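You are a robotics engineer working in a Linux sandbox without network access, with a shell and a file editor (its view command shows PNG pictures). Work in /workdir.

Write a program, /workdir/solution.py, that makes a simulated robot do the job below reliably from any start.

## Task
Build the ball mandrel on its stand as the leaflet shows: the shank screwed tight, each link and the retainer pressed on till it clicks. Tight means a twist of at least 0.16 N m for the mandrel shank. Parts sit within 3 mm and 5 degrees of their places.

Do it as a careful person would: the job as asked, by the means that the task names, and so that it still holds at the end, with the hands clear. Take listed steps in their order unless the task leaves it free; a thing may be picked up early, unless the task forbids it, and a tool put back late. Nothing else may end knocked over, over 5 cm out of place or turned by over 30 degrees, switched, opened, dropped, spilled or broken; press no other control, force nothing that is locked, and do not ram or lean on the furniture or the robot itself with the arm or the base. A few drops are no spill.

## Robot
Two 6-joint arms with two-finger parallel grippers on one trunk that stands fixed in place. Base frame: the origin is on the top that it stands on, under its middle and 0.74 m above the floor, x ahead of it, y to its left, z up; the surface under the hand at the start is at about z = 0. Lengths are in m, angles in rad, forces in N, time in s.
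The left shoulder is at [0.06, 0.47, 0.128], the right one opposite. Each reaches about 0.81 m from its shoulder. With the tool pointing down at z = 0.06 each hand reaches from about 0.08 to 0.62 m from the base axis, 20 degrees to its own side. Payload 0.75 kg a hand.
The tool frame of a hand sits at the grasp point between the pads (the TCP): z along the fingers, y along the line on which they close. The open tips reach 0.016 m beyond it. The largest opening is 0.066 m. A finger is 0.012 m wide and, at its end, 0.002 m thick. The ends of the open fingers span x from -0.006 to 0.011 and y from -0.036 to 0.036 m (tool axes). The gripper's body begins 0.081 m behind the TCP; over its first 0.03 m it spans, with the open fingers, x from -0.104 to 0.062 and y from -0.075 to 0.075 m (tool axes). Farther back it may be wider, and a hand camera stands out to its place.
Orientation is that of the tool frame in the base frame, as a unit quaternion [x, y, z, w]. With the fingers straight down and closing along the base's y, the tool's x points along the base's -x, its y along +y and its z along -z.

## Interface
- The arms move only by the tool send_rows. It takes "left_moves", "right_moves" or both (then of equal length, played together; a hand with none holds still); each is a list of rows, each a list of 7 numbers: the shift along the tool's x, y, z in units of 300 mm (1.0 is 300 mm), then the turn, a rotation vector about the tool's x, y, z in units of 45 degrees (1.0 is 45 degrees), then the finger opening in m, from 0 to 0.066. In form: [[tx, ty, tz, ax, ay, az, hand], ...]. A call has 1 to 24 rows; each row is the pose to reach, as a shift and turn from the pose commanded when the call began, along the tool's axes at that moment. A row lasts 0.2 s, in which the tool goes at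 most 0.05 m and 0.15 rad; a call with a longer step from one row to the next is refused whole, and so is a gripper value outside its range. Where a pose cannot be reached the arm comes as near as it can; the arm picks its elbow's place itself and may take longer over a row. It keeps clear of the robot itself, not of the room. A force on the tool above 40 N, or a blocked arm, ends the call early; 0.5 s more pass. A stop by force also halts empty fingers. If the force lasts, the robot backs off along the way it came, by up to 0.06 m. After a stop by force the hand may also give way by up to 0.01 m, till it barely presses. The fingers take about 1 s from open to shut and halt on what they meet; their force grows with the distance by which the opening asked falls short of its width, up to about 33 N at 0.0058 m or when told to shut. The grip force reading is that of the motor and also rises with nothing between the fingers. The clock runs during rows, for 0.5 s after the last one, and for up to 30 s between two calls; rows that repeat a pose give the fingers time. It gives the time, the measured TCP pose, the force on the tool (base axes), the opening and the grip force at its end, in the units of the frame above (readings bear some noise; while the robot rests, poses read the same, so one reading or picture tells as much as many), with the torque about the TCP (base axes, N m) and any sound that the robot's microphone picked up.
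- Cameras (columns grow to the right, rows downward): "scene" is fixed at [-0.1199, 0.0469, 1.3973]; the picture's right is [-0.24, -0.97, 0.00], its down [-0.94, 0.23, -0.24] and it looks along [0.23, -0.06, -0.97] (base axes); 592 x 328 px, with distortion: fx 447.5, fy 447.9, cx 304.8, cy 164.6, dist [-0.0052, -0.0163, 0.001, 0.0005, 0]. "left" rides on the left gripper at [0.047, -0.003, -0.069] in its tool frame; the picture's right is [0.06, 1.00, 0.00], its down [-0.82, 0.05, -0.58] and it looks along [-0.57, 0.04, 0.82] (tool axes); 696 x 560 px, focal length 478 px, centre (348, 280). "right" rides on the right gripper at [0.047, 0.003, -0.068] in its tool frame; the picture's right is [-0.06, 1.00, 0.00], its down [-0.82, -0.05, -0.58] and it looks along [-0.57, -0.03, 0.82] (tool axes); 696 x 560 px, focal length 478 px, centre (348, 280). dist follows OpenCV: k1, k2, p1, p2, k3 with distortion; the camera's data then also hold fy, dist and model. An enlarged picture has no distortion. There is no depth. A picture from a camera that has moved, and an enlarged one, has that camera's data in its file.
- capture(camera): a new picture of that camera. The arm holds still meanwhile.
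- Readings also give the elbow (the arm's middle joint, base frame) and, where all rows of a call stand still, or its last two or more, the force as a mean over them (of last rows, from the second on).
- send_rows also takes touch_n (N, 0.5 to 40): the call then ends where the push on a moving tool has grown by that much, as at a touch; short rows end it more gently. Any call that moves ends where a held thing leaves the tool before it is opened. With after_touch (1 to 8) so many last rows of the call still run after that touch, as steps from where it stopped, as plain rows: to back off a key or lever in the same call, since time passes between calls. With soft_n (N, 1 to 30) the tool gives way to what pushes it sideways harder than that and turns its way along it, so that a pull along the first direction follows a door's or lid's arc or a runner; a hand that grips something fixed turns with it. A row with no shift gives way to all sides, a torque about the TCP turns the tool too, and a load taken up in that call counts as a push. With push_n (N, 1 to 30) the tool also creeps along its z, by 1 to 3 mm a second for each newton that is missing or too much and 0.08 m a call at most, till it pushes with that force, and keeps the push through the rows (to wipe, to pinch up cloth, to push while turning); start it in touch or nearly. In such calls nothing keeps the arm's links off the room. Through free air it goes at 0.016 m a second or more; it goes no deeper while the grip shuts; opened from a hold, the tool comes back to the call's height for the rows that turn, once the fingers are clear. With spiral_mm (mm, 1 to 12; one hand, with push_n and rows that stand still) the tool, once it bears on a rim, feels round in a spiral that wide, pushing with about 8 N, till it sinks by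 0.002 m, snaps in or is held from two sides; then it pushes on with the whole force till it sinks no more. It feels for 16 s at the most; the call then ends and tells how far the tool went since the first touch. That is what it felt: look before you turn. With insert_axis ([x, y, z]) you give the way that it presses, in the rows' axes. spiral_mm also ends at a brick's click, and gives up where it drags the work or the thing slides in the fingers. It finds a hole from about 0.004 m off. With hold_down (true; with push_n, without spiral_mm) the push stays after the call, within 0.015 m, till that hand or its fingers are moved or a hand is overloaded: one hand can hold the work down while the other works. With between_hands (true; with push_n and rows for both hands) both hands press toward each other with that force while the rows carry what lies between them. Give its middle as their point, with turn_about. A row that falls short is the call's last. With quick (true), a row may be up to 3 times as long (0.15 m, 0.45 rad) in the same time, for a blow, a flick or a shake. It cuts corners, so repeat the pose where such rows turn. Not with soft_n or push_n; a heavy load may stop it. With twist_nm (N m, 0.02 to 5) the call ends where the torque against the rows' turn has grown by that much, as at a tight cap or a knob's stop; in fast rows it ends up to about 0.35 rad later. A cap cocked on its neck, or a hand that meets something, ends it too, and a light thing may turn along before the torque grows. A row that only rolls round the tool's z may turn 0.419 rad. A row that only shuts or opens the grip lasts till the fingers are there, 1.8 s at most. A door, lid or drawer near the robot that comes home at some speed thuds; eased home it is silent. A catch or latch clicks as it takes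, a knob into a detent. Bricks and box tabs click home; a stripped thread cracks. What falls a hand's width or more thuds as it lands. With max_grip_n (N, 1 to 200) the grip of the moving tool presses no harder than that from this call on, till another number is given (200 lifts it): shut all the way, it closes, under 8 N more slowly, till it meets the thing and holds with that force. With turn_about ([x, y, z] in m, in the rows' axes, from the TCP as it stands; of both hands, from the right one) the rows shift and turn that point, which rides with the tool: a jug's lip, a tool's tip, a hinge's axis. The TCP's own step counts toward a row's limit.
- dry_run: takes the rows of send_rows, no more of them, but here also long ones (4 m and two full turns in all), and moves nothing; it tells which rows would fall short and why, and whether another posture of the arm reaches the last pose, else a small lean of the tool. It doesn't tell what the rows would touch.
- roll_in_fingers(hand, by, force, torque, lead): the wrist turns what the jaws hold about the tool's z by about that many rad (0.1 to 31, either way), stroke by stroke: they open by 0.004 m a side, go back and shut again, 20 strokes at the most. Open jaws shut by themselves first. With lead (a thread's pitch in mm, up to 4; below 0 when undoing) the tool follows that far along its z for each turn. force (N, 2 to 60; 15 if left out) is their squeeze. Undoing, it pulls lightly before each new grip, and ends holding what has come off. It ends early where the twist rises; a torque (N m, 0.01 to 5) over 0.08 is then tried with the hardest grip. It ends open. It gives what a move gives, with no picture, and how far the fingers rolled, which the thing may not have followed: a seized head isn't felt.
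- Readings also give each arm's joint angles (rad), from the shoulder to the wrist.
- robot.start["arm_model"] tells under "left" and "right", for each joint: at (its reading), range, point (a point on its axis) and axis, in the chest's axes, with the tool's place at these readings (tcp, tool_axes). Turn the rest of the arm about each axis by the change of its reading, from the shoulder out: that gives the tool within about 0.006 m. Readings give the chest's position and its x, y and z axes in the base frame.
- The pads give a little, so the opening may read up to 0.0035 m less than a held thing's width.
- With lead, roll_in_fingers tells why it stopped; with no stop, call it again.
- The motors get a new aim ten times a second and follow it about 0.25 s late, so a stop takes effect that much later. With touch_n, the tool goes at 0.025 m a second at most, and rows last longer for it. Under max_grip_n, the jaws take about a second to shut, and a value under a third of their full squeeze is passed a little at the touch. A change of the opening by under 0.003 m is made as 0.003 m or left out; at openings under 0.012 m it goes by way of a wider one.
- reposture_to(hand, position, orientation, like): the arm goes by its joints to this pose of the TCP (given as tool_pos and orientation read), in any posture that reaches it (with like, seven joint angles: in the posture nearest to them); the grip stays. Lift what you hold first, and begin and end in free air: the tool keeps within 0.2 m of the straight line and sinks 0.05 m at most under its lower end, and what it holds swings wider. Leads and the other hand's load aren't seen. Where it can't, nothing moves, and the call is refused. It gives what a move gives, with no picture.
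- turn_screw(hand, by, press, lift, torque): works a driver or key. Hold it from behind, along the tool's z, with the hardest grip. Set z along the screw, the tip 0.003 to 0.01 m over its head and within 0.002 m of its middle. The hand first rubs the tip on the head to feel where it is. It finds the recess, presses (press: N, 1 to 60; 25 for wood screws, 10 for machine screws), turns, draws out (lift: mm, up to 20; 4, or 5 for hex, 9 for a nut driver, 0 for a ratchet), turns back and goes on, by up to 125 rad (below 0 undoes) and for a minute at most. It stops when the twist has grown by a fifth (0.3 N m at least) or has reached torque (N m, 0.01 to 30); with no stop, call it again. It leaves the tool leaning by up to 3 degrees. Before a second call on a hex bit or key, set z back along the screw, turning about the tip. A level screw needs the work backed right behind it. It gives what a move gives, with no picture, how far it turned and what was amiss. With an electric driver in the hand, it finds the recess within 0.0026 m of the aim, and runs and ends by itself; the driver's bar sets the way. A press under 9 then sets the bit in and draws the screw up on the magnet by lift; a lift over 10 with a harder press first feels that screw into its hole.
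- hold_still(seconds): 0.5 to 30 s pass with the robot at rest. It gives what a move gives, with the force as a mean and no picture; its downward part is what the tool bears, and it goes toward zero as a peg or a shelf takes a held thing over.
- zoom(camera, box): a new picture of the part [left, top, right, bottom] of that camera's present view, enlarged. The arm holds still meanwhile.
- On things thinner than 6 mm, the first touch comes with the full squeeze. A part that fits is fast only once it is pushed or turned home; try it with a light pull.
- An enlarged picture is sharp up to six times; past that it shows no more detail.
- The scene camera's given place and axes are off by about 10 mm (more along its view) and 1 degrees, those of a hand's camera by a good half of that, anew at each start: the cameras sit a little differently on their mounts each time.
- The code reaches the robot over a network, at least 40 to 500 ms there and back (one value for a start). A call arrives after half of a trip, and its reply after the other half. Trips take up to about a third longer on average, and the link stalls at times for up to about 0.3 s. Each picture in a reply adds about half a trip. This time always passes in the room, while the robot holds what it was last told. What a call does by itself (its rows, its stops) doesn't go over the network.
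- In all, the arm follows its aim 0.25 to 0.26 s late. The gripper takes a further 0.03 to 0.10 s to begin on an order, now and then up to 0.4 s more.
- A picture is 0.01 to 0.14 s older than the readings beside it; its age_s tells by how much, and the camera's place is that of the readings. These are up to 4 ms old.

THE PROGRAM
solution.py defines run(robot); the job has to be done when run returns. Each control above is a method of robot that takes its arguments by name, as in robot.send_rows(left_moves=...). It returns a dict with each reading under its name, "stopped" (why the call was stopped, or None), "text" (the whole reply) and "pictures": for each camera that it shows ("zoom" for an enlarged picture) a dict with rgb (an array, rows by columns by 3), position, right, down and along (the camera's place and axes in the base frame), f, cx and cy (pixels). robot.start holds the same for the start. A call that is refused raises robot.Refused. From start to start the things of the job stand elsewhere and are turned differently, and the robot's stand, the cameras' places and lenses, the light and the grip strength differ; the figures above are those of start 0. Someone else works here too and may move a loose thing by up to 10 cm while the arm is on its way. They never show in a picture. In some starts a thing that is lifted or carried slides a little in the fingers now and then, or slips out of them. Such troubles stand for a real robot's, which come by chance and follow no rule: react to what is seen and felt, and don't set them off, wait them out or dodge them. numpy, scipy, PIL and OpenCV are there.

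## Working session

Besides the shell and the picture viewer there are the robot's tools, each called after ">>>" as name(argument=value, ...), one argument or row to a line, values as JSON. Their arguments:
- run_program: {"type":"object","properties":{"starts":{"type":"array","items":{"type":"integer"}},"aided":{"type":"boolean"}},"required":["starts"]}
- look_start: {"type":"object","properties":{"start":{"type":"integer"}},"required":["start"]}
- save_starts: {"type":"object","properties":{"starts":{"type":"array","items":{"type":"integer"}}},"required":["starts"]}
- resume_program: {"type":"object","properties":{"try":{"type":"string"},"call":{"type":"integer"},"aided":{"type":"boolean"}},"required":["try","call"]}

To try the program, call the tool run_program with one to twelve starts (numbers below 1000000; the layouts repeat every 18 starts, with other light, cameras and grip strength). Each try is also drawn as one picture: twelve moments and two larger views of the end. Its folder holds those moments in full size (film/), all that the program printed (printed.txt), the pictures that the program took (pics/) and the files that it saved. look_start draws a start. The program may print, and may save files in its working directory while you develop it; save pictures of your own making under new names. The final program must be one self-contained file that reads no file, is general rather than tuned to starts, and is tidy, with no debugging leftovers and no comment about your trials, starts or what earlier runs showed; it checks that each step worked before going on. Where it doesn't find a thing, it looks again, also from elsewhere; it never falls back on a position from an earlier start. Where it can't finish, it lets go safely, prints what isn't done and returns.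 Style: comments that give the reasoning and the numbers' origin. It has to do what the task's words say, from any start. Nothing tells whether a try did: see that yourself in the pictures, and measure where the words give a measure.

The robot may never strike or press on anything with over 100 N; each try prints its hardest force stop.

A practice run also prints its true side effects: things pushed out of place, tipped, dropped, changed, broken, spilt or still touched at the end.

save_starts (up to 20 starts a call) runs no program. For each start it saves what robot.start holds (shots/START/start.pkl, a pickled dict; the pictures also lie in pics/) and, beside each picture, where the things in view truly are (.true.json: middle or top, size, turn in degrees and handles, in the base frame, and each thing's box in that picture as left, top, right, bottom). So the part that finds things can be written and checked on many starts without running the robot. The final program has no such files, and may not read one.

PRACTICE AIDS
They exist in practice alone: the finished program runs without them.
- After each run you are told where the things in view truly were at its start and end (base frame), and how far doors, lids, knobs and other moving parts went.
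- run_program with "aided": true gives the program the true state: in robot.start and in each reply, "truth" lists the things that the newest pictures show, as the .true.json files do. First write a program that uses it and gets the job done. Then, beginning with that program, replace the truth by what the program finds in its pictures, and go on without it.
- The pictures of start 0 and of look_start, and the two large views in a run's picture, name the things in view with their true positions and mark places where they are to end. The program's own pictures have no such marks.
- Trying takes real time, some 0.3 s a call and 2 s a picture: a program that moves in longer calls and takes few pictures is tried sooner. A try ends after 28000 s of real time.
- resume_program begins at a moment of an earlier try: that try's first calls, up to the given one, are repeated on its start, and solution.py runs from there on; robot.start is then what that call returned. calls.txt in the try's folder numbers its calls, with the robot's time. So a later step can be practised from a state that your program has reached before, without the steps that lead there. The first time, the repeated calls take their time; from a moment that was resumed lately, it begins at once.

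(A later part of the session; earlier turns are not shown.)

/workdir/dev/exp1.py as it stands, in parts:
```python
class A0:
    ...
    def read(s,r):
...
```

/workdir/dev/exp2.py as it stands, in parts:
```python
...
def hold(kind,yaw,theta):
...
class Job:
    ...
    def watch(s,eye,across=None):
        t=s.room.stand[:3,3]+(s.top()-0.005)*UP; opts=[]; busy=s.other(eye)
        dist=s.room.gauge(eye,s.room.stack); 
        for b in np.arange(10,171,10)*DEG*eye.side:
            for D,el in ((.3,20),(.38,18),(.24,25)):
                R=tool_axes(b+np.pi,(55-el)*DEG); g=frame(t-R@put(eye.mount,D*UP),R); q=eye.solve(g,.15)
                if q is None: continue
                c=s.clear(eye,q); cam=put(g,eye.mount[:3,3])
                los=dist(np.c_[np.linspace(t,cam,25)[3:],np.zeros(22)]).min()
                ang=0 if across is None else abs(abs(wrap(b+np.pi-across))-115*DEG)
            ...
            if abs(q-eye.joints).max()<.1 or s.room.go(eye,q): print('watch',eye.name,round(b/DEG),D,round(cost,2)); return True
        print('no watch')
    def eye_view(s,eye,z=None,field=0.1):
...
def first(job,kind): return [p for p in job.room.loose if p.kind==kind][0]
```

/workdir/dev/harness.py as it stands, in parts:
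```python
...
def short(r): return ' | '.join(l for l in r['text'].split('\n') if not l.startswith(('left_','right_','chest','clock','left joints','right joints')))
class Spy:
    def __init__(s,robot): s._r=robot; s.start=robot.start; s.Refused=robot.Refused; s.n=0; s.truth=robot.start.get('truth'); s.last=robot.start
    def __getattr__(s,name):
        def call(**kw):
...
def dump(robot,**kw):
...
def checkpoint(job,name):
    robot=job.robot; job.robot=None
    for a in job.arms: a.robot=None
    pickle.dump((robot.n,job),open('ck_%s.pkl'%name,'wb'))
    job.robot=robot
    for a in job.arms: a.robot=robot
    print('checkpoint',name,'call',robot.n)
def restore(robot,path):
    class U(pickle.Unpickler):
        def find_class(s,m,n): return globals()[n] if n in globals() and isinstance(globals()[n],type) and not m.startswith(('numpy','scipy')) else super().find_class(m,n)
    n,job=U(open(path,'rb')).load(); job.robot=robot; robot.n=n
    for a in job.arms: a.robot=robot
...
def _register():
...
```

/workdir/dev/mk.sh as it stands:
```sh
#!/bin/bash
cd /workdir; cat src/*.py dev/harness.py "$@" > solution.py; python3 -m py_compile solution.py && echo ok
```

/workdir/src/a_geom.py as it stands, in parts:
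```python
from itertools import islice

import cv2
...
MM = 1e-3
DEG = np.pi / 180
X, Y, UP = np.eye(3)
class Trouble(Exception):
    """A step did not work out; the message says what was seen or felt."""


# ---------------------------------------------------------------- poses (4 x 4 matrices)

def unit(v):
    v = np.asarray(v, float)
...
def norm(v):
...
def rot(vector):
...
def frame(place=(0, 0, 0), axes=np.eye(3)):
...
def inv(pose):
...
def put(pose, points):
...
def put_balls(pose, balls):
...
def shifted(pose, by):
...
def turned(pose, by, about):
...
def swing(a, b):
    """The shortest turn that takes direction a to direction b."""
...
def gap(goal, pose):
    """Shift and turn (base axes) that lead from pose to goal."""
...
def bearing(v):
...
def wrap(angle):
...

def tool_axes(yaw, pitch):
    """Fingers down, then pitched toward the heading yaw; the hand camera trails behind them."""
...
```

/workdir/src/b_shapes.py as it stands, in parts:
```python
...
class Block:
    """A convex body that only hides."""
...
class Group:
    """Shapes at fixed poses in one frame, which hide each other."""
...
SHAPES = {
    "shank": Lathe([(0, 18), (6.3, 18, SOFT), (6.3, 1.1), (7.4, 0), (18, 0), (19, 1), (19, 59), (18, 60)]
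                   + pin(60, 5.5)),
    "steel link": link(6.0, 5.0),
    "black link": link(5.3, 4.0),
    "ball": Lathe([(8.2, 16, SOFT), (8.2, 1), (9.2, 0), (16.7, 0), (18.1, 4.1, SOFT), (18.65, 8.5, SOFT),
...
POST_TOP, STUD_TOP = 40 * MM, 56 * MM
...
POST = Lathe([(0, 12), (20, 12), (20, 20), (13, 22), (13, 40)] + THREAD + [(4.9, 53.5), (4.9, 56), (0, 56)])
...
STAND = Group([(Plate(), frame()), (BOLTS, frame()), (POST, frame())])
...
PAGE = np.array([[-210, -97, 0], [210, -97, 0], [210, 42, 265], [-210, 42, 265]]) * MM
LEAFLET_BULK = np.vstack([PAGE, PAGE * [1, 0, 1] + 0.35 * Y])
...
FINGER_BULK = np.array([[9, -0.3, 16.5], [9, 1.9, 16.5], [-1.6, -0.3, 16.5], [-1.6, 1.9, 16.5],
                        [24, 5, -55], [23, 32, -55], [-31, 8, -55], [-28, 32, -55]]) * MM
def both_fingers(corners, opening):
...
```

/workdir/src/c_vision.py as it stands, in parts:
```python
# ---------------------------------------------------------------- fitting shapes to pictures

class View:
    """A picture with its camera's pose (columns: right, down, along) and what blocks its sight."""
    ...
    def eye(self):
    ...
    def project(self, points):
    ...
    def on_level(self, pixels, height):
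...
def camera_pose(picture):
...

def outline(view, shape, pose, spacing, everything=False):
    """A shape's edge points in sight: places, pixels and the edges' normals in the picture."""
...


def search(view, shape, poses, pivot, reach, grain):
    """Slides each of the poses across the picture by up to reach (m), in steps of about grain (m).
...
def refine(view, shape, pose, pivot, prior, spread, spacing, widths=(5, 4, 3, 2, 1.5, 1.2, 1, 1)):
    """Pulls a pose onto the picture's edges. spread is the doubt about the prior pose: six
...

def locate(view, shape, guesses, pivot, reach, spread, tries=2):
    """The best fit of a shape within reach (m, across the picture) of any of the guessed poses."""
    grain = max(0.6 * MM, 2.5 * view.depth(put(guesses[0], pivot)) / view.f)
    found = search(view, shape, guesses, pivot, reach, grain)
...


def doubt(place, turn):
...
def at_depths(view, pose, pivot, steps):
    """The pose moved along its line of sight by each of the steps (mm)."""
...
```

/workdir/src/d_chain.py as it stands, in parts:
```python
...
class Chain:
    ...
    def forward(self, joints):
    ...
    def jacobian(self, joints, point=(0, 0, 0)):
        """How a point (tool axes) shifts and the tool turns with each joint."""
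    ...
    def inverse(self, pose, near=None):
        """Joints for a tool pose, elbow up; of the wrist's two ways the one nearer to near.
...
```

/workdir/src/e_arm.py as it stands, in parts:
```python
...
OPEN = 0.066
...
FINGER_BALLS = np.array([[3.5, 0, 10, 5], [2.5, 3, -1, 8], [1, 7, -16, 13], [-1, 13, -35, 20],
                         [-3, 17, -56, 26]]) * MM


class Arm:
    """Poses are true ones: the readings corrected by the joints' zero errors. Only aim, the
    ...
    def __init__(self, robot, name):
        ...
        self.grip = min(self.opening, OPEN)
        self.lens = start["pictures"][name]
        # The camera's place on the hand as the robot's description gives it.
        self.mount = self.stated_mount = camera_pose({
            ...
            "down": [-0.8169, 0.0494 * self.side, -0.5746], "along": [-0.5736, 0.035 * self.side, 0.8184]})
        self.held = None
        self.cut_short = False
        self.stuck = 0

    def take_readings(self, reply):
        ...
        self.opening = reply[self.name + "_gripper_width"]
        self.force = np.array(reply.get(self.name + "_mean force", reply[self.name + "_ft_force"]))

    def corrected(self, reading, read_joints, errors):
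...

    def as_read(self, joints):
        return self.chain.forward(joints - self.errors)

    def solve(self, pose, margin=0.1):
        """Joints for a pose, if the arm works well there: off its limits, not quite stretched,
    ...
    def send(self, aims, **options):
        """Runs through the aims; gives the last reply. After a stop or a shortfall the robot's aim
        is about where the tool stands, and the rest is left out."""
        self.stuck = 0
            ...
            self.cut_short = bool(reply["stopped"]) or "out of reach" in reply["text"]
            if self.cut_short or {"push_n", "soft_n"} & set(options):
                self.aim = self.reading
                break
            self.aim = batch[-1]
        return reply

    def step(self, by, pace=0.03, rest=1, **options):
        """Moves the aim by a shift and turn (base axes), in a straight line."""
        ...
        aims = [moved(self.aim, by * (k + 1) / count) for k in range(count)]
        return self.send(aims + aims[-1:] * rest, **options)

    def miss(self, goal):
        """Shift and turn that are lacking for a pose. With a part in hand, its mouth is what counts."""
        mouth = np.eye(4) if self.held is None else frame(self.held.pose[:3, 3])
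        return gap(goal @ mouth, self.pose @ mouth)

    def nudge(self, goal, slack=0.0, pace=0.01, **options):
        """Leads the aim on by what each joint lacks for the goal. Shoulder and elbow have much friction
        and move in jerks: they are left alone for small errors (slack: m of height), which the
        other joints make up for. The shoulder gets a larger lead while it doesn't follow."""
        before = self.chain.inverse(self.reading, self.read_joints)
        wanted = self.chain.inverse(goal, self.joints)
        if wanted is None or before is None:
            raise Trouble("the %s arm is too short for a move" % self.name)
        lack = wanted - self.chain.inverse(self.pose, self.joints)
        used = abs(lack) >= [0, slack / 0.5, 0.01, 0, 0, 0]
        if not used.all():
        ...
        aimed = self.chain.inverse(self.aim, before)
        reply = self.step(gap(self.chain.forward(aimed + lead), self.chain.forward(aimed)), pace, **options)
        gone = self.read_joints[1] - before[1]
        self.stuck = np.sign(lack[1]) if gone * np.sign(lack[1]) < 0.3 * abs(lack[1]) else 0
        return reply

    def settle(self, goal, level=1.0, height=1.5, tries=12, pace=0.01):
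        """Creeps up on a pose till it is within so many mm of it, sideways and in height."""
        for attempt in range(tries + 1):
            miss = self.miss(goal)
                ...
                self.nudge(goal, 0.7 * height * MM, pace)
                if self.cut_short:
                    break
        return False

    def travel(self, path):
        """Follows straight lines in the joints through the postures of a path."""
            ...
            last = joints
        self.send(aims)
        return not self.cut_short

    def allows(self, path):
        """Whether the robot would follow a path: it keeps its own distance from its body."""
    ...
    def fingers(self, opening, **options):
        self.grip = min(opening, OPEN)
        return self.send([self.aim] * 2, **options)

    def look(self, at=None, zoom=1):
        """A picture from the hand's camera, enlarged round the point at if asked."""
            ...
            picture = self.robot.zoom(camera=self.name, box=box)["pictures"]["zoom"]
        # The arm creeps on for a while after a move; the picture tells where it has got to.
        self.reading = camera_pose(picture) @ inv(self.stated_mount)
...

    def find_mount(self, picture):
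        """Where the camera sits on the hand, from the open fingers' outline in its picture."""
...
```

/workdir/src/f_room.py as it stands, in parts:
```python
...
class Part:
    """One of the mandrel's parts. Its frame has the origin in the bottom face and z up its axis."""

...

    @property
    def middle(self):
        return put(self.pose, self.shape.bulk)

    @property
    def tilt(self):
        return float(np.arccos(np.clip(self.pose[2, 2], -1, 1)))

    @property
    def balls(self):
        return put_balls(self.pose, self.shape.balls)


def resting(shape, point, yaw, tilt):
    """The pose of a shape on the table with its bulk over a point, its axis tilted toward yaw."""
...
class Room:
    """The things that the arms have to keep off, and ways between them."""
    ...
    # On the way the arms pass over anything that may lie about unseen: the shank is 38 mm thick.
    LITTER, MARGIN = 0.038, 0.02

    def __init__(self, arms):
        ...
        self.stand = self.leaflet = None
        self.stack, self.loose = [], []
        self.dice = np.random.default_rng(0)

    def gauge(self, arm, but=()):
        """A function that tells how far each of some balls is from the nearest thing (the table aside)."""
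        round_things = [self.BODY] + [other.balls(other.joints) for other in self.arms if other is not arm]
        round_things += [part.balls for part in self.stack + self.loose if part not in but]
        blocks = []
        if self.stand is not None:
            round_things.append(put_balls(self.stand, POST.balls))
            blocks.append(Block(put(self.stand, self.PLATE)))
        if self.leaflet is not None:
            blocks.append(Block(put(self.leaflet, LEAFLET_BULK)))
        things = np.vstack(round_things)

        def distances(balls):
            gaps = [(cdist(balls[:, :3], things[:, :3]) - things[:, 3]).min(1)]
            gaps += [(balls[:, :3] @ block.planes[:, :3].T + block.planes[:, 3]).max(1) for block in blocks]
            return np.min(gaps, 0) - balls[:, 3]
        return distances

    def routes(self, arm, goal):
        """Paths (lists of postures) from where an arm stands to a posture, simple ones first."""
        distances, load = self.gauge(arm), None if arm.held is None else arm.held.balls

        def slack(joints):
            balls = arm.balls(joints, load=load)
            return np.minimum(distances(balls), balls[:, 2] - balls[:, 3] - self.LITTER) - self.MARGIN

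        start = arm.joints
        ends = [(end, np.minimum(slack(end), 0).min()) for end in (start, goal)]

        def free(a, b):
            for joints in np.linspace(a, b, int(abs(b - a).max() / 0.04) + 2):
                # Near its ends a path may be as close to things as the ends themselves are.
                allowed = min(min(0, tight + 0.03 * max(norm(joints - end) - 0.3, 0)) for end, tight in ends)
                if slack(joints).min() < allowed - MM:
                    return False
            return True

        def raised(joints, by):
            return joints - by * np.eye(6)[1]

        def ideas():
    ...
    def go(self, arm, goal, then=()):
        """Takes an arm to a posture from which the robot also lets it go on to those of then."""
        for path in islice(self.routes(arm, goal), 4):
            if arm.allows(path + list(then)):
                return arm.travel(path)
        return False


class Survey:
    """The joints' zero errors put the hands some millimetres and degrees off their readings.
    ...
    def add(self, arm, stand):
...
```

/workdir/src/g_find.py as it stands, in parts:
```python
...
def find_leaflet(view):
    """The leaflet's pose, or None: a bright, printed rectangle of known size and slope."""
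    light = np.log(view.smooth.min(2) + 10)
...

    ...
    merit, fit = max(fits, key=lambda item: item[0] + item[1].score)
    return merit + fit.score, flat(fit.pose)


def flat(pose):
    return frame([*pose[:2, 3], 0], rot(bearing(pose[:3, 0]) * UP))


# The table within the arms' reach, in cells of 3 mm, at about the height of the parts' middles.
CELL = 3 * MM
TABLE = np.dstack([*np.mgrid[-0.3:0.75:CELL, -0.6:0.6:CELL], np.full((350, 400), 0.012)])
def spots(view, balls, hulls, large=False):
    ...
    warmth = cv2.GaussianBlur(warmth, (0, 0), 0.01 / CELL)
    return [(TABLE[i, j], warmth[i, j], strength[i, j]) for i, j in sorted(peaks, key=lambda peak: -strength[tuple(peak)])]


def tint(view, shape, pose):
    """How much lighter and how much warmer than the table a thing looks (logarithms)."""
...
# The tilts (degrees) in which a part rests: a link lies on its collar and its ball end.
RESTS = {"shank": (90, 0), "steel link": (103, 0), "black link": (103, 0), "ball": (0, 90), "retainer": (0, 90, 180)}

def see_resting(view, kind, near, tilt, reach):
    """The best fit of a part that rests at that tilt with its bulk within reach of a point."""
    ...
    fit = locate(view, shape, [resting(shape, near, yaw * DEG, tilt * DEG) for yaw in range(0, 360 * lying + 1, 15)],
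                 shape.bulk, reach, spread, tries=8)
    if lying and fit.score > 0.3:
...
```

```bash
cd /workdir; python3 - <<'E'
import re
def sub(path,pairs):
    s=open(path).read()
    for a,b in pairs:
        assert s.count(a)==1,(path,a,s.count(a))
        s=s.replace(a,b)
    open(path,'w').write(s)
sub('src/a_geom.py',[("from itertools import islice\n","from collections import Counter, namedtuple\nfrom itertools import islice, product\n"),
('''def tool_axes(''','''def flat(pose):
    """The pose set level on the table."""
    return frame([*pose[:2, 3], 0], rot(bearing(pose[:3, 0]) * UP))


def tool_axes(''')])
sub('src/c_vision.py',[('''def locate(view, shape, guesses, pivot, reach, spread, tries=2):''','''def locate(view, shape, guesses, pivot, reach, spread, tries=2, grain=0.6 * MM):'''),
("grain = max(0.6 * MM, 2.5","grain = max(grain, 2.5"),
('''def outline(''','''def take_picture(robot, camera, pose, at, field):
    """A picture from a camera at that pose; with at, enlarged round that point till it is field (m) high."""
    lens = robot.start["pictures"][camera]
    size = np.array(lens["rgb"].shape[1::-1])
    local = UP if at is None else put(inv(pose), at)
    zoom = 1 if at is None else min(6, size[1] / lens["f"] * local[2] / field)
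    if zoom < 1.3:
        return robot.capture(camera=camera)["pictures"][camera]
    middle = np.array([lens["cx"], lens["cy"]]) + lens["f"] * local[:2] / local[2]
    corner = np.clip(middle - size / zoom / 2, 0, size - size / zoom)
    return robot.zoom(camera=camera, box=[int(v) for v in (*corner, *(corner + size / zoom))])["pictures"]["zoom"]


class Scene:
    """The fixed camera."""

    def __init__(self, robot):
        self.robot, self.pose = robot, camera_pose(robot.start["pictures"]["scene"])

    def look(self, at=None, field=None):
        return View(take_picture(self.robot, "scene", self.pose, at, field), self.pose)


def outline(''')])
s=open('src/e_arm.py').read()
a=s.index("    def look(self"); b=s.index("        # The arm creeps on")
s=s[:a]+'''    def look(self, at=None, field=None):
        picture = take_picture(self.robot, self.name, self.pose @ self.mount, at, field)
'''+s[b:]
open('src/e_arm.py','w').write(s)
sub('src/e_arm.py',[
('''        self.lens = start["pictures"][name]\n''',''),
('''        self.held = None
        self.cut_short = False
        self.stuck = 0
''','''        self.held = None        # the part in the fingers, its pose in tool axes
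        self.exit = None        # at close quarters: the pose and the opening for a straight way out
        self.heard = ""
        self.cut_short = False
        self.stuck = 0
'''),
('''        self.force = np.array(reply.get(self.name + "_mean force", reply[self.name + "_ft_force"]))
''','''        self.wrench = np.r_[reply.get(self.name + "_mean force", reply[self.name + "_ft_force"]),
                            reply[self.name + "_ft_torque"]]
'''),
('''    def as_read(''','''    @property
    def pushing(self):
        """The downward push (N) by the shoulder's torque alone, which the other joints' friction doesn't blur."""
        slopes = self.chain.jacobian(self.joints)[:, 1]
        return float(slopes @ self.wrench / min(slopes[2], -0.1))

    @property
    def twisting(self):
        """The torque (N m) against a roll about the tool's z."""
        return float(-self.wrench[3:] @ self.pose[:3, 2])

    def as_read('''),
('''            if self.cut_short or {"push_n", "soft_n"} & set(options):
                self.aim = self.reading
                break
            self.aim = batch[-1]
        return reply
''','''            self.heard += str(reply.get("heard") or "")
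            self.aim = self.reading if self.cut_short else batch[-1]
            if self.cut_short or reply.get("heard"): log("  !!", self.name, short(reply))  #DEV
            if self.held is not None and self.grip == 0 and self.opening < 0.004:
                kind, self.held = self.held.kind, None
                raise Trouble("the %s slipped out of the fingers" % kind)
            if self.cut_short:
                break
'''),
('''pose, up to''','''''') if False else ('''        """Runs through the aims; gives the last reply. After a stop or a shortfall the robot's aim
        is about where the tool stands, and the rest is left out."""''','''        """Runs through the aims. After a stop or a shortfall the robot's aim is about where
        the tool stands, and the rest is left out."""'''),
("        return self.send(aims + aims[-1:] * rest, **options)\n",'''        self.send(aims + aims[-1:] * rest, **options)

    def roll(self, angle, lead=0.0, rest=1, **options):
        """Turns the last joint alone, while the tool advances by lead (m) a turn."""
        count = int(abs(angle) / 0.4) + 1
        aims = [self.aim @ frame(part * lead / (2 * np.pi) * UP, rot(part * UP))
                for part in np.linspace(0, angle, count + 1)[1:]]
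        # A row tells its turn from the call's beginning, and that has to stay under half a turn.
        for batch in np.array_split(aims, int(abs(angle) / 2.9) + 1):
            self.send([*batch, *[batch[-1]] * rest], **options)
            if self.cut_short:
                break

    def relax(self):
        """Takes the aim back to where the tool stands, so that it no longer presses or twists."""
        self.step(gap(self.reading, self.aim), pace=0.008)
'''),
("        reply = self.step(gap(self.chain.forward(aimed + lead)","        self.step(gap(self.chain.forward(aimed + lead)"),
('''0.3 * abs(lack[1]) else 0
        return reply
''','''0.3 * abs(lack[1]) else 0
'''),
('''        """Creeps up on a pose till it is within so many mm of it, sideways and in height."""''','''        """Creeps up on a pose till it is within so many mm of it, sideways and in height.
        Friction alone reads as a push of up to some 10 N; more means that something is in the way."""'''),
('''                if self.cut_short:
                    break
        return False
''','''                if self.cut_short or (self.pushing > 16 and miss[2] < 0):
                    raise Trouble("the %s hand met something" % self.name)
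        log("  unsettled", fmt(miss), level, height)  #DEV
        return False
'''),
('''        self.send(aims)
        return not self.cut_short
''','''        self.send(aims)
        if self.cut_short:
            raise Trouble("the %s arm was stopped on its way" % self.name)
'''),
("        return self.send([self.aim] * 2, **options)","        self.send([self.aim] * 2, **options)"),
])
s=open('src/f_room.py').read()
a=s.index("    def gauge("); b=s.index("        def raised(")
s=s[:a]+'''    def gauge(self, arm, but=()):
        """A function that tells how far each of some balls (rows) is from each thing (columns; the
        last one is the table), for all things but those named."""
        groups = [self.BODY] + [other.balls(other.joints) for other in self.arms if other not in (arm, *but)]
        groups += [part.balls for part in self.stack + self.loose if part not in but]
        blocks = []
        if self.stand is not None:
            groups.append(put_balls(self.stand, POST.balls))
            blocks.append(Block(put(self.stand, self.PLATE)))
        if self.leaflet is not None:
            blocks.append(Block(put(self.leaflet, LEAFLET_BULK)))
        things, firsts = np.vstack(groups), np.cumsum([0] + [len(group) for group in groups[:-1]])

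        def distances(balls):
            gaps = [np.minimum.reduceat(cdist(balls[:, :3], things[:, :3]) - things[:, 3], firsts, axis=1)]
            gaps += [(balls[:, :3] @ block.planes[:, :3].T + block.planes[:, 3]).max(1) for block in blocks]
            return np.column_stack(gaps + [balls[:, 2]]) - balls[:, 3:]
        return distances

    def routes(self, arm, goal):
        """Paths (lists of postures) from where an arm stands to a posture, simple ones first."""
        distances, load = self.gauge(arm), None if arm.held is None else arm.held.balls

        def gaps(joints):
            return distances(arm.balls(joints, max(arm.opening, arm.grip), load))

        start = arm.joints
        margins = np.full(gaps(start).shape[1], self.margin)
        margins[-1] += self.LITTER
        # Near the path's ends, each ball may come a little closer to each thing than it is there.
        ends = [(end, gaps(end) - 0.3 * abs(gaps(end)) - MM) for end in (start, goal)]

        def free(a, b):
            for joints in np.linspace(a, b, int(abs(b - a).max() / 0.04) + 2):
                needed = np.minimum(*(tight + 0.06 * max(norm(joints - end) - 0.25, 0) for end, tight in ends))
                if (gaps(joints) < np.minimum(needed, margins)).any():
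                    return False
            return True

'''+s[b:]
open('src/f_room.py','w').write(s)
sub('src/f_room.py',[("    LITTER, MARGIN = 0.038, 0.02\n","    LITTER = 0.038\n"),
("        self.stack, self.loose = [], []\n","        self.stack, self.loose = [], []\n        self.margin = 0.04      # till the arms are surveyed\n"),
('''        """Takes an arm to a posture from which the robot also lets it go on to those of then."""''','''        """Takes an arm to a posture, if there is a way and the robot also lets it go on to those of then."""'''),
('''                return arm.travel(path)
''','''                arm.travel(path)
                return True
'''),
('''    @property
    def balls(self):
        return put_balls(self.pose''','''    @property
    def yaw(self):
        return bearing(np.cross(self.pose[:3, 1], UP))

    @property
    def balls(self):
        return put_balls(self.pose'''),
])
sub('src/g_find.py',[('''    return merit + fit.score, flat(fit.pose)


def flat(pose):
    return frame([*pose[:2, 3], 0], rot(bearing(pose[:3, 0]) * UP))
''','''    return merit + fit.score, flat(fit.pose)
'''),
('''    """The leaflet's pose, or None: a bright, printed rectangle of known size and slope."""''','''    """The likeliest pose of the leaflet, a bright, printed rectangle of known size and slope, and
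    before it how well that fits: rim, print and edges each count up to 1."""'''),
("return [(TABLE[i, j], warmth[i, j], strength[i, j]) for i, j in sorted(peaks, key=lambda peak: -strength[tuple(peak)])]","return [(TABLE[i, j], warmth[i, j]) for i, j in sorted(peaks, key=lambda peak: -strength[tuple(peak)])]"),
("shape.bulk, reach, spread, tries=8)","shape.bulk, reach, spread, tries=8, grain=1.3 * MM)"),
])
open('src/g_find.py','a').write('''

def is_coloured_like(kind, light, warmth):
    if kind == "retainer":
        return warmth < -0.35
    if kind in ("shank", "ball"):
        return warmth > 0.2
    return abs(warmth) < 0.25 and (light < -0.25) == (kind == "black link")


def as_it_rests(view, kind, fit, tilt):
    """The part that a fit stands for, slid along the line of sight till it rests on the table."""
    shape = SHAPES[kind]
    yaw = bearing(fit.pose[:3, 2]) if 0 < tilt < 180 else 0.0
    height = put(resting(shape, fit.pivot, yaw, tilt * DEG), shape.bulk)[2]
    return Part(kind, resting(shape, view.on_level(view.project(fit.pivot), height), yaw, tilt * DEG))


def identify(view, place, warmth):
    """The part that lies at a spot of that colour, or None. The shapes of the two links differ
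    too little to tell them apart, so their colour does."""
    kinds = (["shank", "ball"] * bool(warmth > 0.05) + ["steel link", "black link"] * bool(-0.25 < warmth < 0.4)
             + ["retainer"] * bool(warmth < -0.08))
    best, found = 0.55, None
    for kind in kinds:
        for tilt in RESTS[kind]:
            fit = see_resting(view, kind, place, tilt, 0.02)
            # The rarer rests have plainer outlines, which fit by chance more easily.
            merit = fit.score - 0.15 * (tilt != RESTS[kind][0])
            if merit > best and is_coloured_like(kind, *tint(view, SHAPES[kind], fit.pose)):
                best, found = merit, as_it_rests(view, kind, fit, tilt)
    if found: log("  identified", found.kind, round(best, 2), found.middle.round(3), round(found.tilt / DEG))  #DEV
    return found


def see_stand(view, guesses, reach, spread):
    pivot = 0.02 * UP
    poses = [pose for guess in guesses for pose in at_depths(view, guess, pivot, (-15, 0, 15))]
    return max((refine(view, STAND, pose, pivot, pose, spread, 2 * MM, (8, 6, 5, 4, 3, 2, 1.5, 1.2, 1, 1))
                for _, pose in search(view, STAND, poses, pivot, reach, 2 * MM)[:3]), key=lambda fit: fit.score)
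''')
E
cat > src/h_job.py <<'E'
# ---------------------------------------------------------------- finding one's way about

class Bench:
    """The arms, the cameras and what is known of the things on the table."""

    # Places (x, y, heading in degrees) for the left hand, from which it looks over the table;
    # they lie higher than the leaflet's top. The right hand takes their mirror images.
    OUTLOOKS = ((0.3, 0.3, -60), (0.3, 0.2, -20), (0.3, 0.25, -120))

    def __init__(self, robot):
        self.robot = robot
        self.arms = [Arm(robot, name) for name in ("left", "right")]
        self.scene = Scene(robot)
        self.room = Room(self.arms)
        self.survey = Survey(self.room)

    def other(self, arm):
        return self.arms[1 - self.arms.index(arm)]

    def park(self, arm):
        """High up on its own side, where it is clear of the work and hides little."""
        joints = arm.chain.inverse(frame([0.3, 0.45 * arm.side, 0.33], tool_axes(-0.08 * arm.side, 0)))
        if abs(joints - arm.joints).max() < 0.15:
            return
        if self.room.leaflet is None:
            arm.travel([arm.joints - 0.3 * np.eye(6)[1], joints])
        elif not self.room.go(arm, joints):
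            raise Trouble("there is no way home for the %s arm" % arm.name)

    def cameras(self):
        """The scene camera with the arms out of its way, then the hands' cameras from several places."""
        for arm in self.arms:
            self.park(arm)
        yield self.scene
        for arm in self.arms:
            for x, y, yaw in self.OUTLOOKS:
                joints = arm.solve(frame([x, y * arm.side, 0.31], tool_axes(yaw * arm.side * DEG, -10 * DEG)))
                if joints is not None and self.room.go(arm, joints):
                    yield arm
            yield self.scene
            self.park(arm)

    def spots(self, view, large=False):
        room = self.room
        balls = np.vstack([room.BODY] + [arm.balls(arm.joints) for arm in self.arms] + [p.balls for p in room.stack])
        hulls = [] if room.leaflet is None else [put(room.leaflet, PAGE * 1.05)]
        if not large:
            hulls += [put(room.stand, room.PLATE * scale) for scale in ([1.03, 1.03, 0.7], [0.3, 0.2, 3.4])]
        return spots(view, balls, hulls, large)

    def find_fixtures(self):
        """The leaflet, which is the one tall thing about, and the stand."""
        room, leaflet = self.room, (0, None)
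        for camera in self.cameras():
            view = camera.look()
            leaflet = max(leaflet, find_leaflet(view), key=lambda found: found[0])
            log("leaflet", round(leaflet[0], 2), leaflet[1][:2, 3].round(3), round(bearing(leaflet[1][:3, 0]) / DEG))  #DEV
            room.leaflet = leaflet[1] if leaflet[0] > 1.7 else None
            for place, _ in self.spots(view, large=True)[:4]:
                if room.stand is None:
                    close = camera.look(place, 0.22)
                    guesses = [frame(place * [1, 1, 0], rot(yaw * DEG * UP)) for yaw in range(0, 180, 10)]
                    fit = see_stand(close, guesses, 0.04, doubt(25, (2, 2, 8)))
                    log("stand", round(fit.score, 2), fit.pose[:3, 3].round(3), np.round(tint(close, STAND, fit.pose), 2)); snap("stand", close, (STAND, fit.pose))  #DEV
                    if fit.score > 0.55 and tint(close, STAND, fit.pose)[1] > 0.15:
                        room.stand = flat(frame(close.on_level(close.project(fit.pivot), 0.02), fit.pose[:3, :3]))
            if room.stand is not None and leaflet[0] > 1.9:
                return
        if room.stand is None:
            raise Trouble("the stand is nowhere to be seen")
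        room.leaflet = leaflet[1]

    def survey_arm(self, arm):
        """Looks at the stand from five postures that differ as much as the room allows."""
        self.park(self.other(arm))
        room, sights = self.room, []
        distances, target, postures = room.gauge(arm), room.stand[:3, 3] + 0.03 * UP, []
        for yaw, pitch, away in product(range(0, 360, 15), (0, 20, 40), (0.18, 0.23)):
            axes = tool_axes(yaw * DEG, pitch * DEG)
            pose = frame(target - axes @ put(arm.mount, away * UP), axes)
            joints = arm.solve(pose, 0.2)
            sight = np.c_[np.linspace(target, put(pose, arm.mount[:3, 3]), 10)[4:], np.zeros(6)]
            if joints is not None and min(distances(arm.balls(joints)).min(), 2 * distances(sight).min()) > 0.05:
                if abs(joints[5]) < 2:
                    postures.append(joints)
        tried = []
        while postures and len(sights) < 5 and len(tried) < 10:
            # First the plainest posture, since nothing is known yet of the arm's errors.
            merits = [min(norm(joints - last) for last in tried) if tried else -norm(joints[[3, 5]])
                      for joints in postures]
            tried.append(postures.pop(int(np.argmax(merits))))
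            if room.go(arm, tried[-1]):
                view = arm.look()
                guesses = [turned(room.stand, yaw * DEG * UP, target) for yaw in (-7, 0, 7)]
                fit = see_stand(view, guesses, 0.05 if len(sights) > 1 else 0.08, doubt(20, 8))
                log(arm.name, "stand", round(fit.score, 2), tried[-1].round(2), fmt(gap(fit.pose, room.stand))); snap("cal", view, (STAND, fit.pose))  #DEV
                if fit.score > 0.6:
                    sights.append(fit)
                    self.survey.add(arm, fit.pose)
        log(arm.name, "errors", (arm.errors / DEG).round(1), len(postures), room.stand[:2, 3])  #DEV
        if len(sights) < 2:
            raise Trouble("the %s hand's camera cannot make out the stand" % arm.name)

    def aim_scene_camera(self):
        """The scene camera is off by centimetres on the table; the surveyed stand sets it right."""
        for arm in self.arms:
            self.park(arm)
        view = self.scene.look(self.room.stand[:3, 3], 0.24)
        fit = see_stand(view, [self.room.stand], 0.06, doubt(25, 1))
        log("scene", round(fit.score, 2), fmt(gap(fit.pose, self.room.stand)))  #DEV
        if fit.score > 0.55:
            correction = self.room.stand @ inv(fit.pose)
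            self.scene.pose, self.room.leaflet = correction @ self.scene.pose, flat(correction @ self.room.leaflet)

    def prepare(self):
        for arm in self.arms:
            found = arm.find_mount(self.robot.start["pictures"][arm.name])
            self.park(arm)
            if not found:
                arm.find_mount(self.robot.capture(camera=arm.name)["pictures"][arm.name])
        self.find_fixtures()
        for arm in self.arms:
            self.survey_arm(arm)
        self.room.margin = 0.02
        self.aim_scene_camera()

    def take_stock(self, kinds):
        """Looks about till a loose part of each of the kinds is known."""
        room = self.room

        def missing():
            return Counter(kinds) - Counter(part.kind for part in room.loose)

        for camera in self.cameras() if missing() else ():
            for place, warmth in self.spots(camera.look())[:14]:
                if missing() and all(norm((place - part.middle)[:2]) > 0.025 for part in room.loose):
                    view = camera.look(place, 0.15)
                    view.blockers += [(STAND, room.stand)] + [(part.shape, part.pose) for part in room.stack]
                    part = identify(view, place, warmth)
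                    snap("spot", view, *([(part.shape, part.pose)] if part else []))  #DEV
                    if part and missing()[part.kind] and all(norm(part.middle - known.middle) > 0.02
                                                             for known in room.loose):
                        room.loose.append(part)
            if not missing():
                break
        log("stock; missing", dict(missing()))  #DEV


E
cat > src/i_job.py <<'E'
# ---------------------------------------------------------------- the job

ORDER = ["shank", "ball", "steel link", "ball", "black link", "ball", "retainer"]

# pads: how high on the part it is gripped (mm); the shank near its centre of mass, or it swivels.
# depth: how far along the tool's z that point lies (mm); the tips stay some 4 mm off the table.
# slant: the best angle (degrees) between the fingers and the part's axis; the hand's camera then
#   sees the part's mouth, and the hand clears both the table and the stand.
# seat: the height (mm) of the face that carries the next part.
# caught: how far (mm) it has to be over the top of the stack to stay there when let go.
Handling = namedtuple("Handling", "pads depth slant seat caught")
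HANDLING = {"shank": Handling(34, 8, 68, 60, 5.5), "ball": Handling(9, 11, 25, 18, 6),
            "steel link": Handling(10, 10, 78, 14, 6), "black link": Handling(10, 10, 78, 14, 6),
            "retainer": Handling(9, 11, 25, 18, 6)}
PADS_X, TIPS_Z = 4 * MM, 16 * MM    # the middle of the fingertips in tool axes
PITCHES = np.arange(-35, 46, 10) * DEG      # within these the hand's body clears the table
BACK = frame(-0.045 * UP)
LEAD = 1.75 * MM                    # the stud's thread is M12

Grasp = namedtuple("Grasp", "cost arm part hold opening fits")


def slant(held):
    """The angle from the fingers to the axis of a part at that pose in the tool, about the tool's y."""
    return float(np.arctan2(-held[0, 2], -held[2, 2]))


def carrying(held, mouth, yaw):
    """The tool pose, heading that way, in which a part in the fingers stands upright at a point."""
    axes = tool_axes(yaw, slant(held))
    axes = rot(swing(axes @ held[:3, 2], UP)) @ axes
    return frame(mouth - axes @ held[:3, 3], axes)


def awkwardness(joints):
    return 0.25 * abs(joints[3]) + 0.1 * abs(joints[5]) + max(0, 0.8 - joints[4]) + max(0, 1.0 - joints[2])


class Job(Bench):

    def __init__(self, robot):
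        super().__init__(robot)
        self.done = 0

    def seat(self, count):
        """Where a part belongs that has so many others under it."""
        height = POST_TOP + sum(HANDLING[kind].seat for kind in ORDER[:count]) * MM
        return self.room.stand[:3, 3] + height * UP

    def top(self):
        return max([STUD_TOP] + [part.pose[2, 3] + part.shape.height for part in self.room.stack])

    def withdraw(self, arm):
        """Leaves close quarters by the way that was noted on coming."""
        if arm.exit is not None:
            (pose, opening), arm.exit = arm.exit, None
            if arm.held is None and arm.grip < opening:
                arm.fingers(opening)
            arm.settle(pose, 6, 6, tries=3, pace=0.02)

    # ------------------------------------------------------------ picking up and putting down

    def placings(self, arm, held):
        """(cost, heading, posture over the stack, posture at the seat) for putting a held part on, best first."""
        room, found = self.room, []
        seat = self.seat(len(room.stack))
        distances, beside = room.gauge(arm, self.arms), room.gauge(arm, self.arms + room.stack)
        for yaw in np.arange(0, 360, 10) * DEG:
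            over, down = (arm.solve(carrying(held, point, yaw), 0.2) for point in (self.over_stack(), seat))
            if over is not None and down is not None:
                clearance = min(distances(arm.balls(over)).min(), beside(arm.balls(down)[FINGER_COUNT:]).min())
                if clearance > 0.008:
                    found.append((40 * max(0, 0.03 - clearance) + awkwardness(down), yaw, over, down))
        return sorted(found, key=lambda option: option[0])

    def over_stack(self):
        return self.room.stand[:3, 3] + (self.top() + 0.03) * UP

    def grasps(self, part):
        """The ways to take a loose part, best first. Those that don't fit the stand serve to move it."""
        handling, shape, found, placings = HANDLING[part.kind], part.shape, [], {}
        lying = abs(part.tilt - np.pi / 2) < 1
        for arm in self.arms:
            distances = self.room.gauge(arm, self.arms + [part])
            for turn, pitch in product(range(0, 360, 90 if lying else 15), PITCHES):
                lengthwise = lying and turn % 180 == 90
                width = shape.height if lengthwise else 2 * shape.radius
                axes = tool_axes(part.yaw + turn * DEG, pitch)
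                point = put(part.pose, shape.middle if lengthwise else handling.pads * MM * UP)
                point[2] = max(point[2], handling.pads * MM if part.tilt == 0 else 9 * MM)
                pose = frame(point - axes @ [PADS_X, 0, handling.depth * MM], axes)
                stops = [arm.solve(pose @ frame(-back * UP)) for back in (0, 0.02, 0.045)]
                if any(joints is None for joints in stops) or width > OPEN - 0.01:
                    continue
                # The fingers open less widely where something lies close by.
                for play in (9 * MM, 6 * MM, 3.5 * MM):
                    gaps = np.array([distances(arm.balls(joints, width + 2 * play)) for joints in stops])
                    fingers, hand = gaps[:, :FINGER_COUNT, :-1].min(), gaps[:, FINGER_COUNT:].min()
                    if fingers > 0.4 * play:
                        break
                if fingers < MM or hand < 0.008:
                    continue
                held = inv(pose) @ part.pose
                key = (arm, round(slant(held) / DEG))
                if not lengthwise and abs(key[1]) <= 90 and key not in placings:
                    placings[key] = self.placings(arm, held)
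                fits = not lengthwise and bool(placings.get(key))
                cost = (abs(abs(key[1]) - handling.slant) / 30 + 1.0 * (key[1] < -10) + awkwardness(stops[0])
                        + 40 * max(0, 0.02 - hand) + 100 * max(0, 0.015 - fingers - play)
                        + 1.5 * norm(point - arm.chain.shoulder) + (placings[key][0][0] if fits else 10))
                found.append(Grasp(cost, arm, part, inv(held), width + 2 * play, fits))
        return sorted(found, key=lambda grasp: grasp.cost)

    def see_loose(self, arm, part, afresh):
        """Sets a loose part's pose right from the hand's camera; tells whether it lay about as thought."""
        view, before, tilt = arm.look(), Part(part.kind, part.pose), round(part.tilt / DEG)
        view.blockers.append((STAND, self.room.stand))
        if afresh:
            fit = see_resting(view, part.kind, part.middle, tilt, 0.025)
            part.pose = as_it_rests(view, part.kind, fit, tilt).pose
        fit = locate(view, part.shape, [part.pose], part.shape.bulk, 6 * MM, doubt((8, 8, 2), (1.5, 1.5, 5)))
        light, warmth = tint(view, part.shape, fit.pose)
        log("  loose", round(fit.score, 2), fmt(gap(fit.pose, before.pose))[:3], round(light, 2), round(warmth, 2)); snap("loose", view, (part.shape, fit.pose))  #DEV
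        if fit.score < 0.45:
            self.room.loose.remove(part)
            raise Trouble("the %s is no longer where it was" % part.kind)
        yaw = bearing(fit.pose[:3, 2]) if 0 < tilt < 180 else before.yaw
        part.pose = resting(part.shape, fit.pivot, yaw, before.tilt)
        return norm(part.middle - before.middle) < 0.015 and abs(wrap(yaw - before.yaw)) < 15 * DEG

    def see_held(self, arm, view):
        """Where the part sits in the fingers: it swivels and slides there."""
        held, pose = arm.held, arm.pose @ arm.held.pose
        pivot = HANDLING[held.kind].pads * MM * UP
        for swivels, reach in (((-12, -6, 0, 6, 12), 0.008), (range(-60, 61, 6), 0.02)):
            guesses = [guess for angle in swivels for guess in at_depths(
                view, turned(pose, angle * DEG * arm.pose[:3, 1], put(pose, pivot)), pivot, (-4, 0, 4))]
            fit = locate(view, held.shape, guesses, pivot, reach, doubt(4, 8), tries=3)
            if fit.score > 0.45:
                break
        seen = inv(arm.pose) @ fit.pose
        log("  held", round(fit.score, 2), (put(seen, pivot) / MM).round(1), "slant", round(slant(seen) / DEG, 1), "side", round(seen[1, 2] / DEG, 1), "w", arm.opening); snap("held", view, (held.shape, fit.pose))  #DEV
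        if fit.score > 0.35:
            upright = turned(held.pose, swing(held.pose[:3, 2], seen[:3, 2]), np.zeros(3))
            held.pose = shifted(upright, put(seen, pivot) - put(upright, pivot))

    def pick(self, grasps):
        """Takes a part by the first of the grasps to which there is a way; gives that grasp."""
        for grasp in grasps[:8]:
            arm, part = grasp.arm, grasp.part
            self.park(self.other(arm))
            arm.grip = min(grasp.opening, OPEN)
            before, at = (arm.chain.inverse(part.pose @ grasp.hold @ back) for back in (BACK, np.eye(4)))
            if self.room.go(arm, before, [at]):
                break
        else:
            raise Trouble("there is no way to take a part that is needed")
        log("pick", part.kind, arm.name, "slant", round(slant(inv(grasp.hold)) / DEG), "cost", round(grasp.cost, 2), "open", round(grasp.opening, 3), at.round(2), part.middle.round(3))  #DEV
        arm.settle(part.pose @ grasp.hold @ BACK, 4, 4)
        arm.exit = (arm.pose, arm.grip)
        if not self.see_loose(arm, part, afresh=True):
            raise Trouble("the %s lies otherwise than it seemed" % part.kind)
        arm.settle(part.pose @ grasp.hold @ frame(-0.022 * UP), 1.5, 3)
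        if not self.see_loose(arm, part, afresh=False):
            raise Trouble("the %s has moved" % part.kind)
        arm.settle(part.pose @ grasp.hold, 1, 1.2, pace=0.008)
        arm.fingers(0)
        log("  shut", arm.opening, fmt(gap(part.pose @ grasp.hold, arm.pose)), round(arm.pushing, 1))  #DEV
        self.room.loose.remove(part)
        # The pads give by up to 3.5 mm.
        width = 2 * part.shape.radius if abs(grasp.hold[2, 1]) < 0.5 else part.shape.height
        if not -5 * MM < arm.opening - width < 2 * MM:
            raise Trouble("the fingers did not close on the %s as they should" % part.kind)
        arm.held, arm.exit = Part(part.kind, inv(arm.pose) @ part.pose), None
        arm.step(np.r_[0.06 * UP, 0, 0, 0], pace=0.015)
        self.see_held(arm, arm.look())
        return grasp

    def lower(self, arm, goal, entry, firm):
        """Lets a held part down toward a pose till it bears on something with firm (N). Nothing can
        touch it while it is more than entry above that pose, so the push read there is all friction."""
        friction = -np.inf
        for _ in range(45):
            miss = arm.miss(goal)
            left = -miss[2]
            if left > entry + 1.5 * MM or friction == -np.inf:
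                friction = max(friction, arm.pushing)
            log("    ", fmt(miss)[:5], round(arm.pushing, 1), round(friction, 1))  #DEV
            if arm.pushing > min(friction + firm, 20) or left < -MM or arm.cut_short:
                return
            if left < entry - 4 * MM:
                # Once it is on, the pin guides it and the hand has to follow.
                arm.nudge(shifted(goal, -miss[:3] - 3.5 * MM * UP), rest=2)
            else:
                wait = entry < left < entry + 4 * MM and norm(miss[:2]) > MM
                arm.nudge(shifted(goal, (left - (0.3 if wait else 2) * MM) * UP), rest=2)

    def put_down(self, arm):
        """Lays the held part on a free piece of the table, in the best rest that this grip allows."""
        held, room, found = arm.held, self.room, []

        def tilt(pitch):
            return np.arccos(np.clip((tool_axes(0, pitch) @ held.pose[:3, 2])[2], -1, 1))

        pitch = min(np.arange(-35, 46) * DEG, key=lambda pitch: min(
            abs(tilt(pitch) / DEG - rest) + 6 * k for k, rest in enumerate(RESTS[held.kind])))
        height = resting(held.shape, (0, 0), 0, tilt(pitch))[2, 3]
        self.park(self.other(arm))
        distances = room.gauge(arm)
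        for x, y, yaw in room.dice.uniform([0.05, -0.3, -np.pi], [0.55, 0.3, np.pi], (400, 3)):
            axes = tool_axes(yaw, pitch)
            pose = frame([x, y, height] - axes @ held.pose[:3, 3], axes)
            over, down = (arm.solve(shifted(pose, up * UP), 0.2) for up in (0.05, 0))
            if over is not None and down is not None:
                hand = distances(arm.balls(down)[FINGER_COUNT:]).min()
                part = distances(put_balls(pose, held.balls))[:, :-1].min()
                if min(hand, part / 4) > 0.008:
                    found.append((awkwardness(down) + 3 * np.hypot(x - 0.2, y) + 20 * max(0, 0.07 - part), pose, over, down))
        for _, pose, over, down in sorted(found, key=lambda option: option[0])[:6]:
            if room.go(arm, over, [down]):
                break
        else:
            raise Trouble("there is no place to put the %s down" % held.kind)
        log("put down", held.kind, pose[:3, 3].round(3), round(tilt(pitch) / DEG))  #DEV
        arm.settle(shifted(pose, 0.012 * UP), 3, 3)
        self.lower(arm, shifted(pose, -3 * MM * UP), 7 * MM, 3)
        self.let_go(arm)

    def let_go(self, arm):
        arm.held, arm.exit = None, (arm.pose @ BACK, arm.opening + 0.016)
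        self.withdraw(arm)

    def fetch(self, kind):
        """Gives the arm that holds a part of that kind, in a grip that fits the stand."""
        for _ in range(4):
            for afresh in (False, True):
                if not any(part.kind == kind for part in self.room.loose):
                    self.room.loose *= not afresh
                    self.take_stock(ORDER[len(self.room.stack):])
            parts = [part for part in self.room.loose if part.kind == kind]
            if not parts:
                raise Lost("the %s is nowhere to be seen" % kind)
            grasp = self.pick(sorted((grasp for part in parts for grasp in self.grasps(part)), key=lambda g: g.cost))
            if grasp.fits:
                return grasp.arm
            self.put_down(grasp.arm)
        raise Trouble("the %s cannot be taken in a way that fits the stand" % kind)

    # ------------------------------------------------------------ seeing the stack

    def watch(self, arm, across=None):
        """Brings an idle hand's camera to look at the stack's top from the side, if there is room.
        The working hand's camera, which heads across, judges distance poorly; this one makes up for it."""
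        target, found = self.room.stand[:3, 3] + (self.top() - 0.005) * UP, []
        distances, sight = self.room.gauge(arm), self.room.gauge(arm, self.room.stack)
        for side, (away, rise) in product(np.arange(10, 171, 10) * DEG * arm.side, ((0.3, 20), (0.38, 18), (0.24, 25))):
            # The camera looks 35 degrees off the fingers.
            axes = tool_axes(side + np.pi, (55 - rise) * DEG)
            pose = frame(target - axes @ put(arm.mount, away * UP), axes)
            joints = arm.solve(pose, 0.15)
            if joints is not None:
                clearance = distances(arm.balls(joints)).min()
                line = sight(np.c_[np.linspace(target, put(pose, arm.mount[:3, 3]), 25)[3:], np.zeros(22)]).min()
                angle = 0 if across is None else abs(abs(wrap(side + np.pi - across)) - 115 * DEG)
                if clearance > 0.035 and line > 0.005:
                    found.append((angle + 30 * max(0, 0.03 - line) + 20 * max(0, 0.07 - clearance)
                                  + 0.15 * abs(joints - arm.joints).max() + 2 * abs(away - 0.3), joints))
        for _, joints in sorted(found, key=lambda option: option[0])[:4]:
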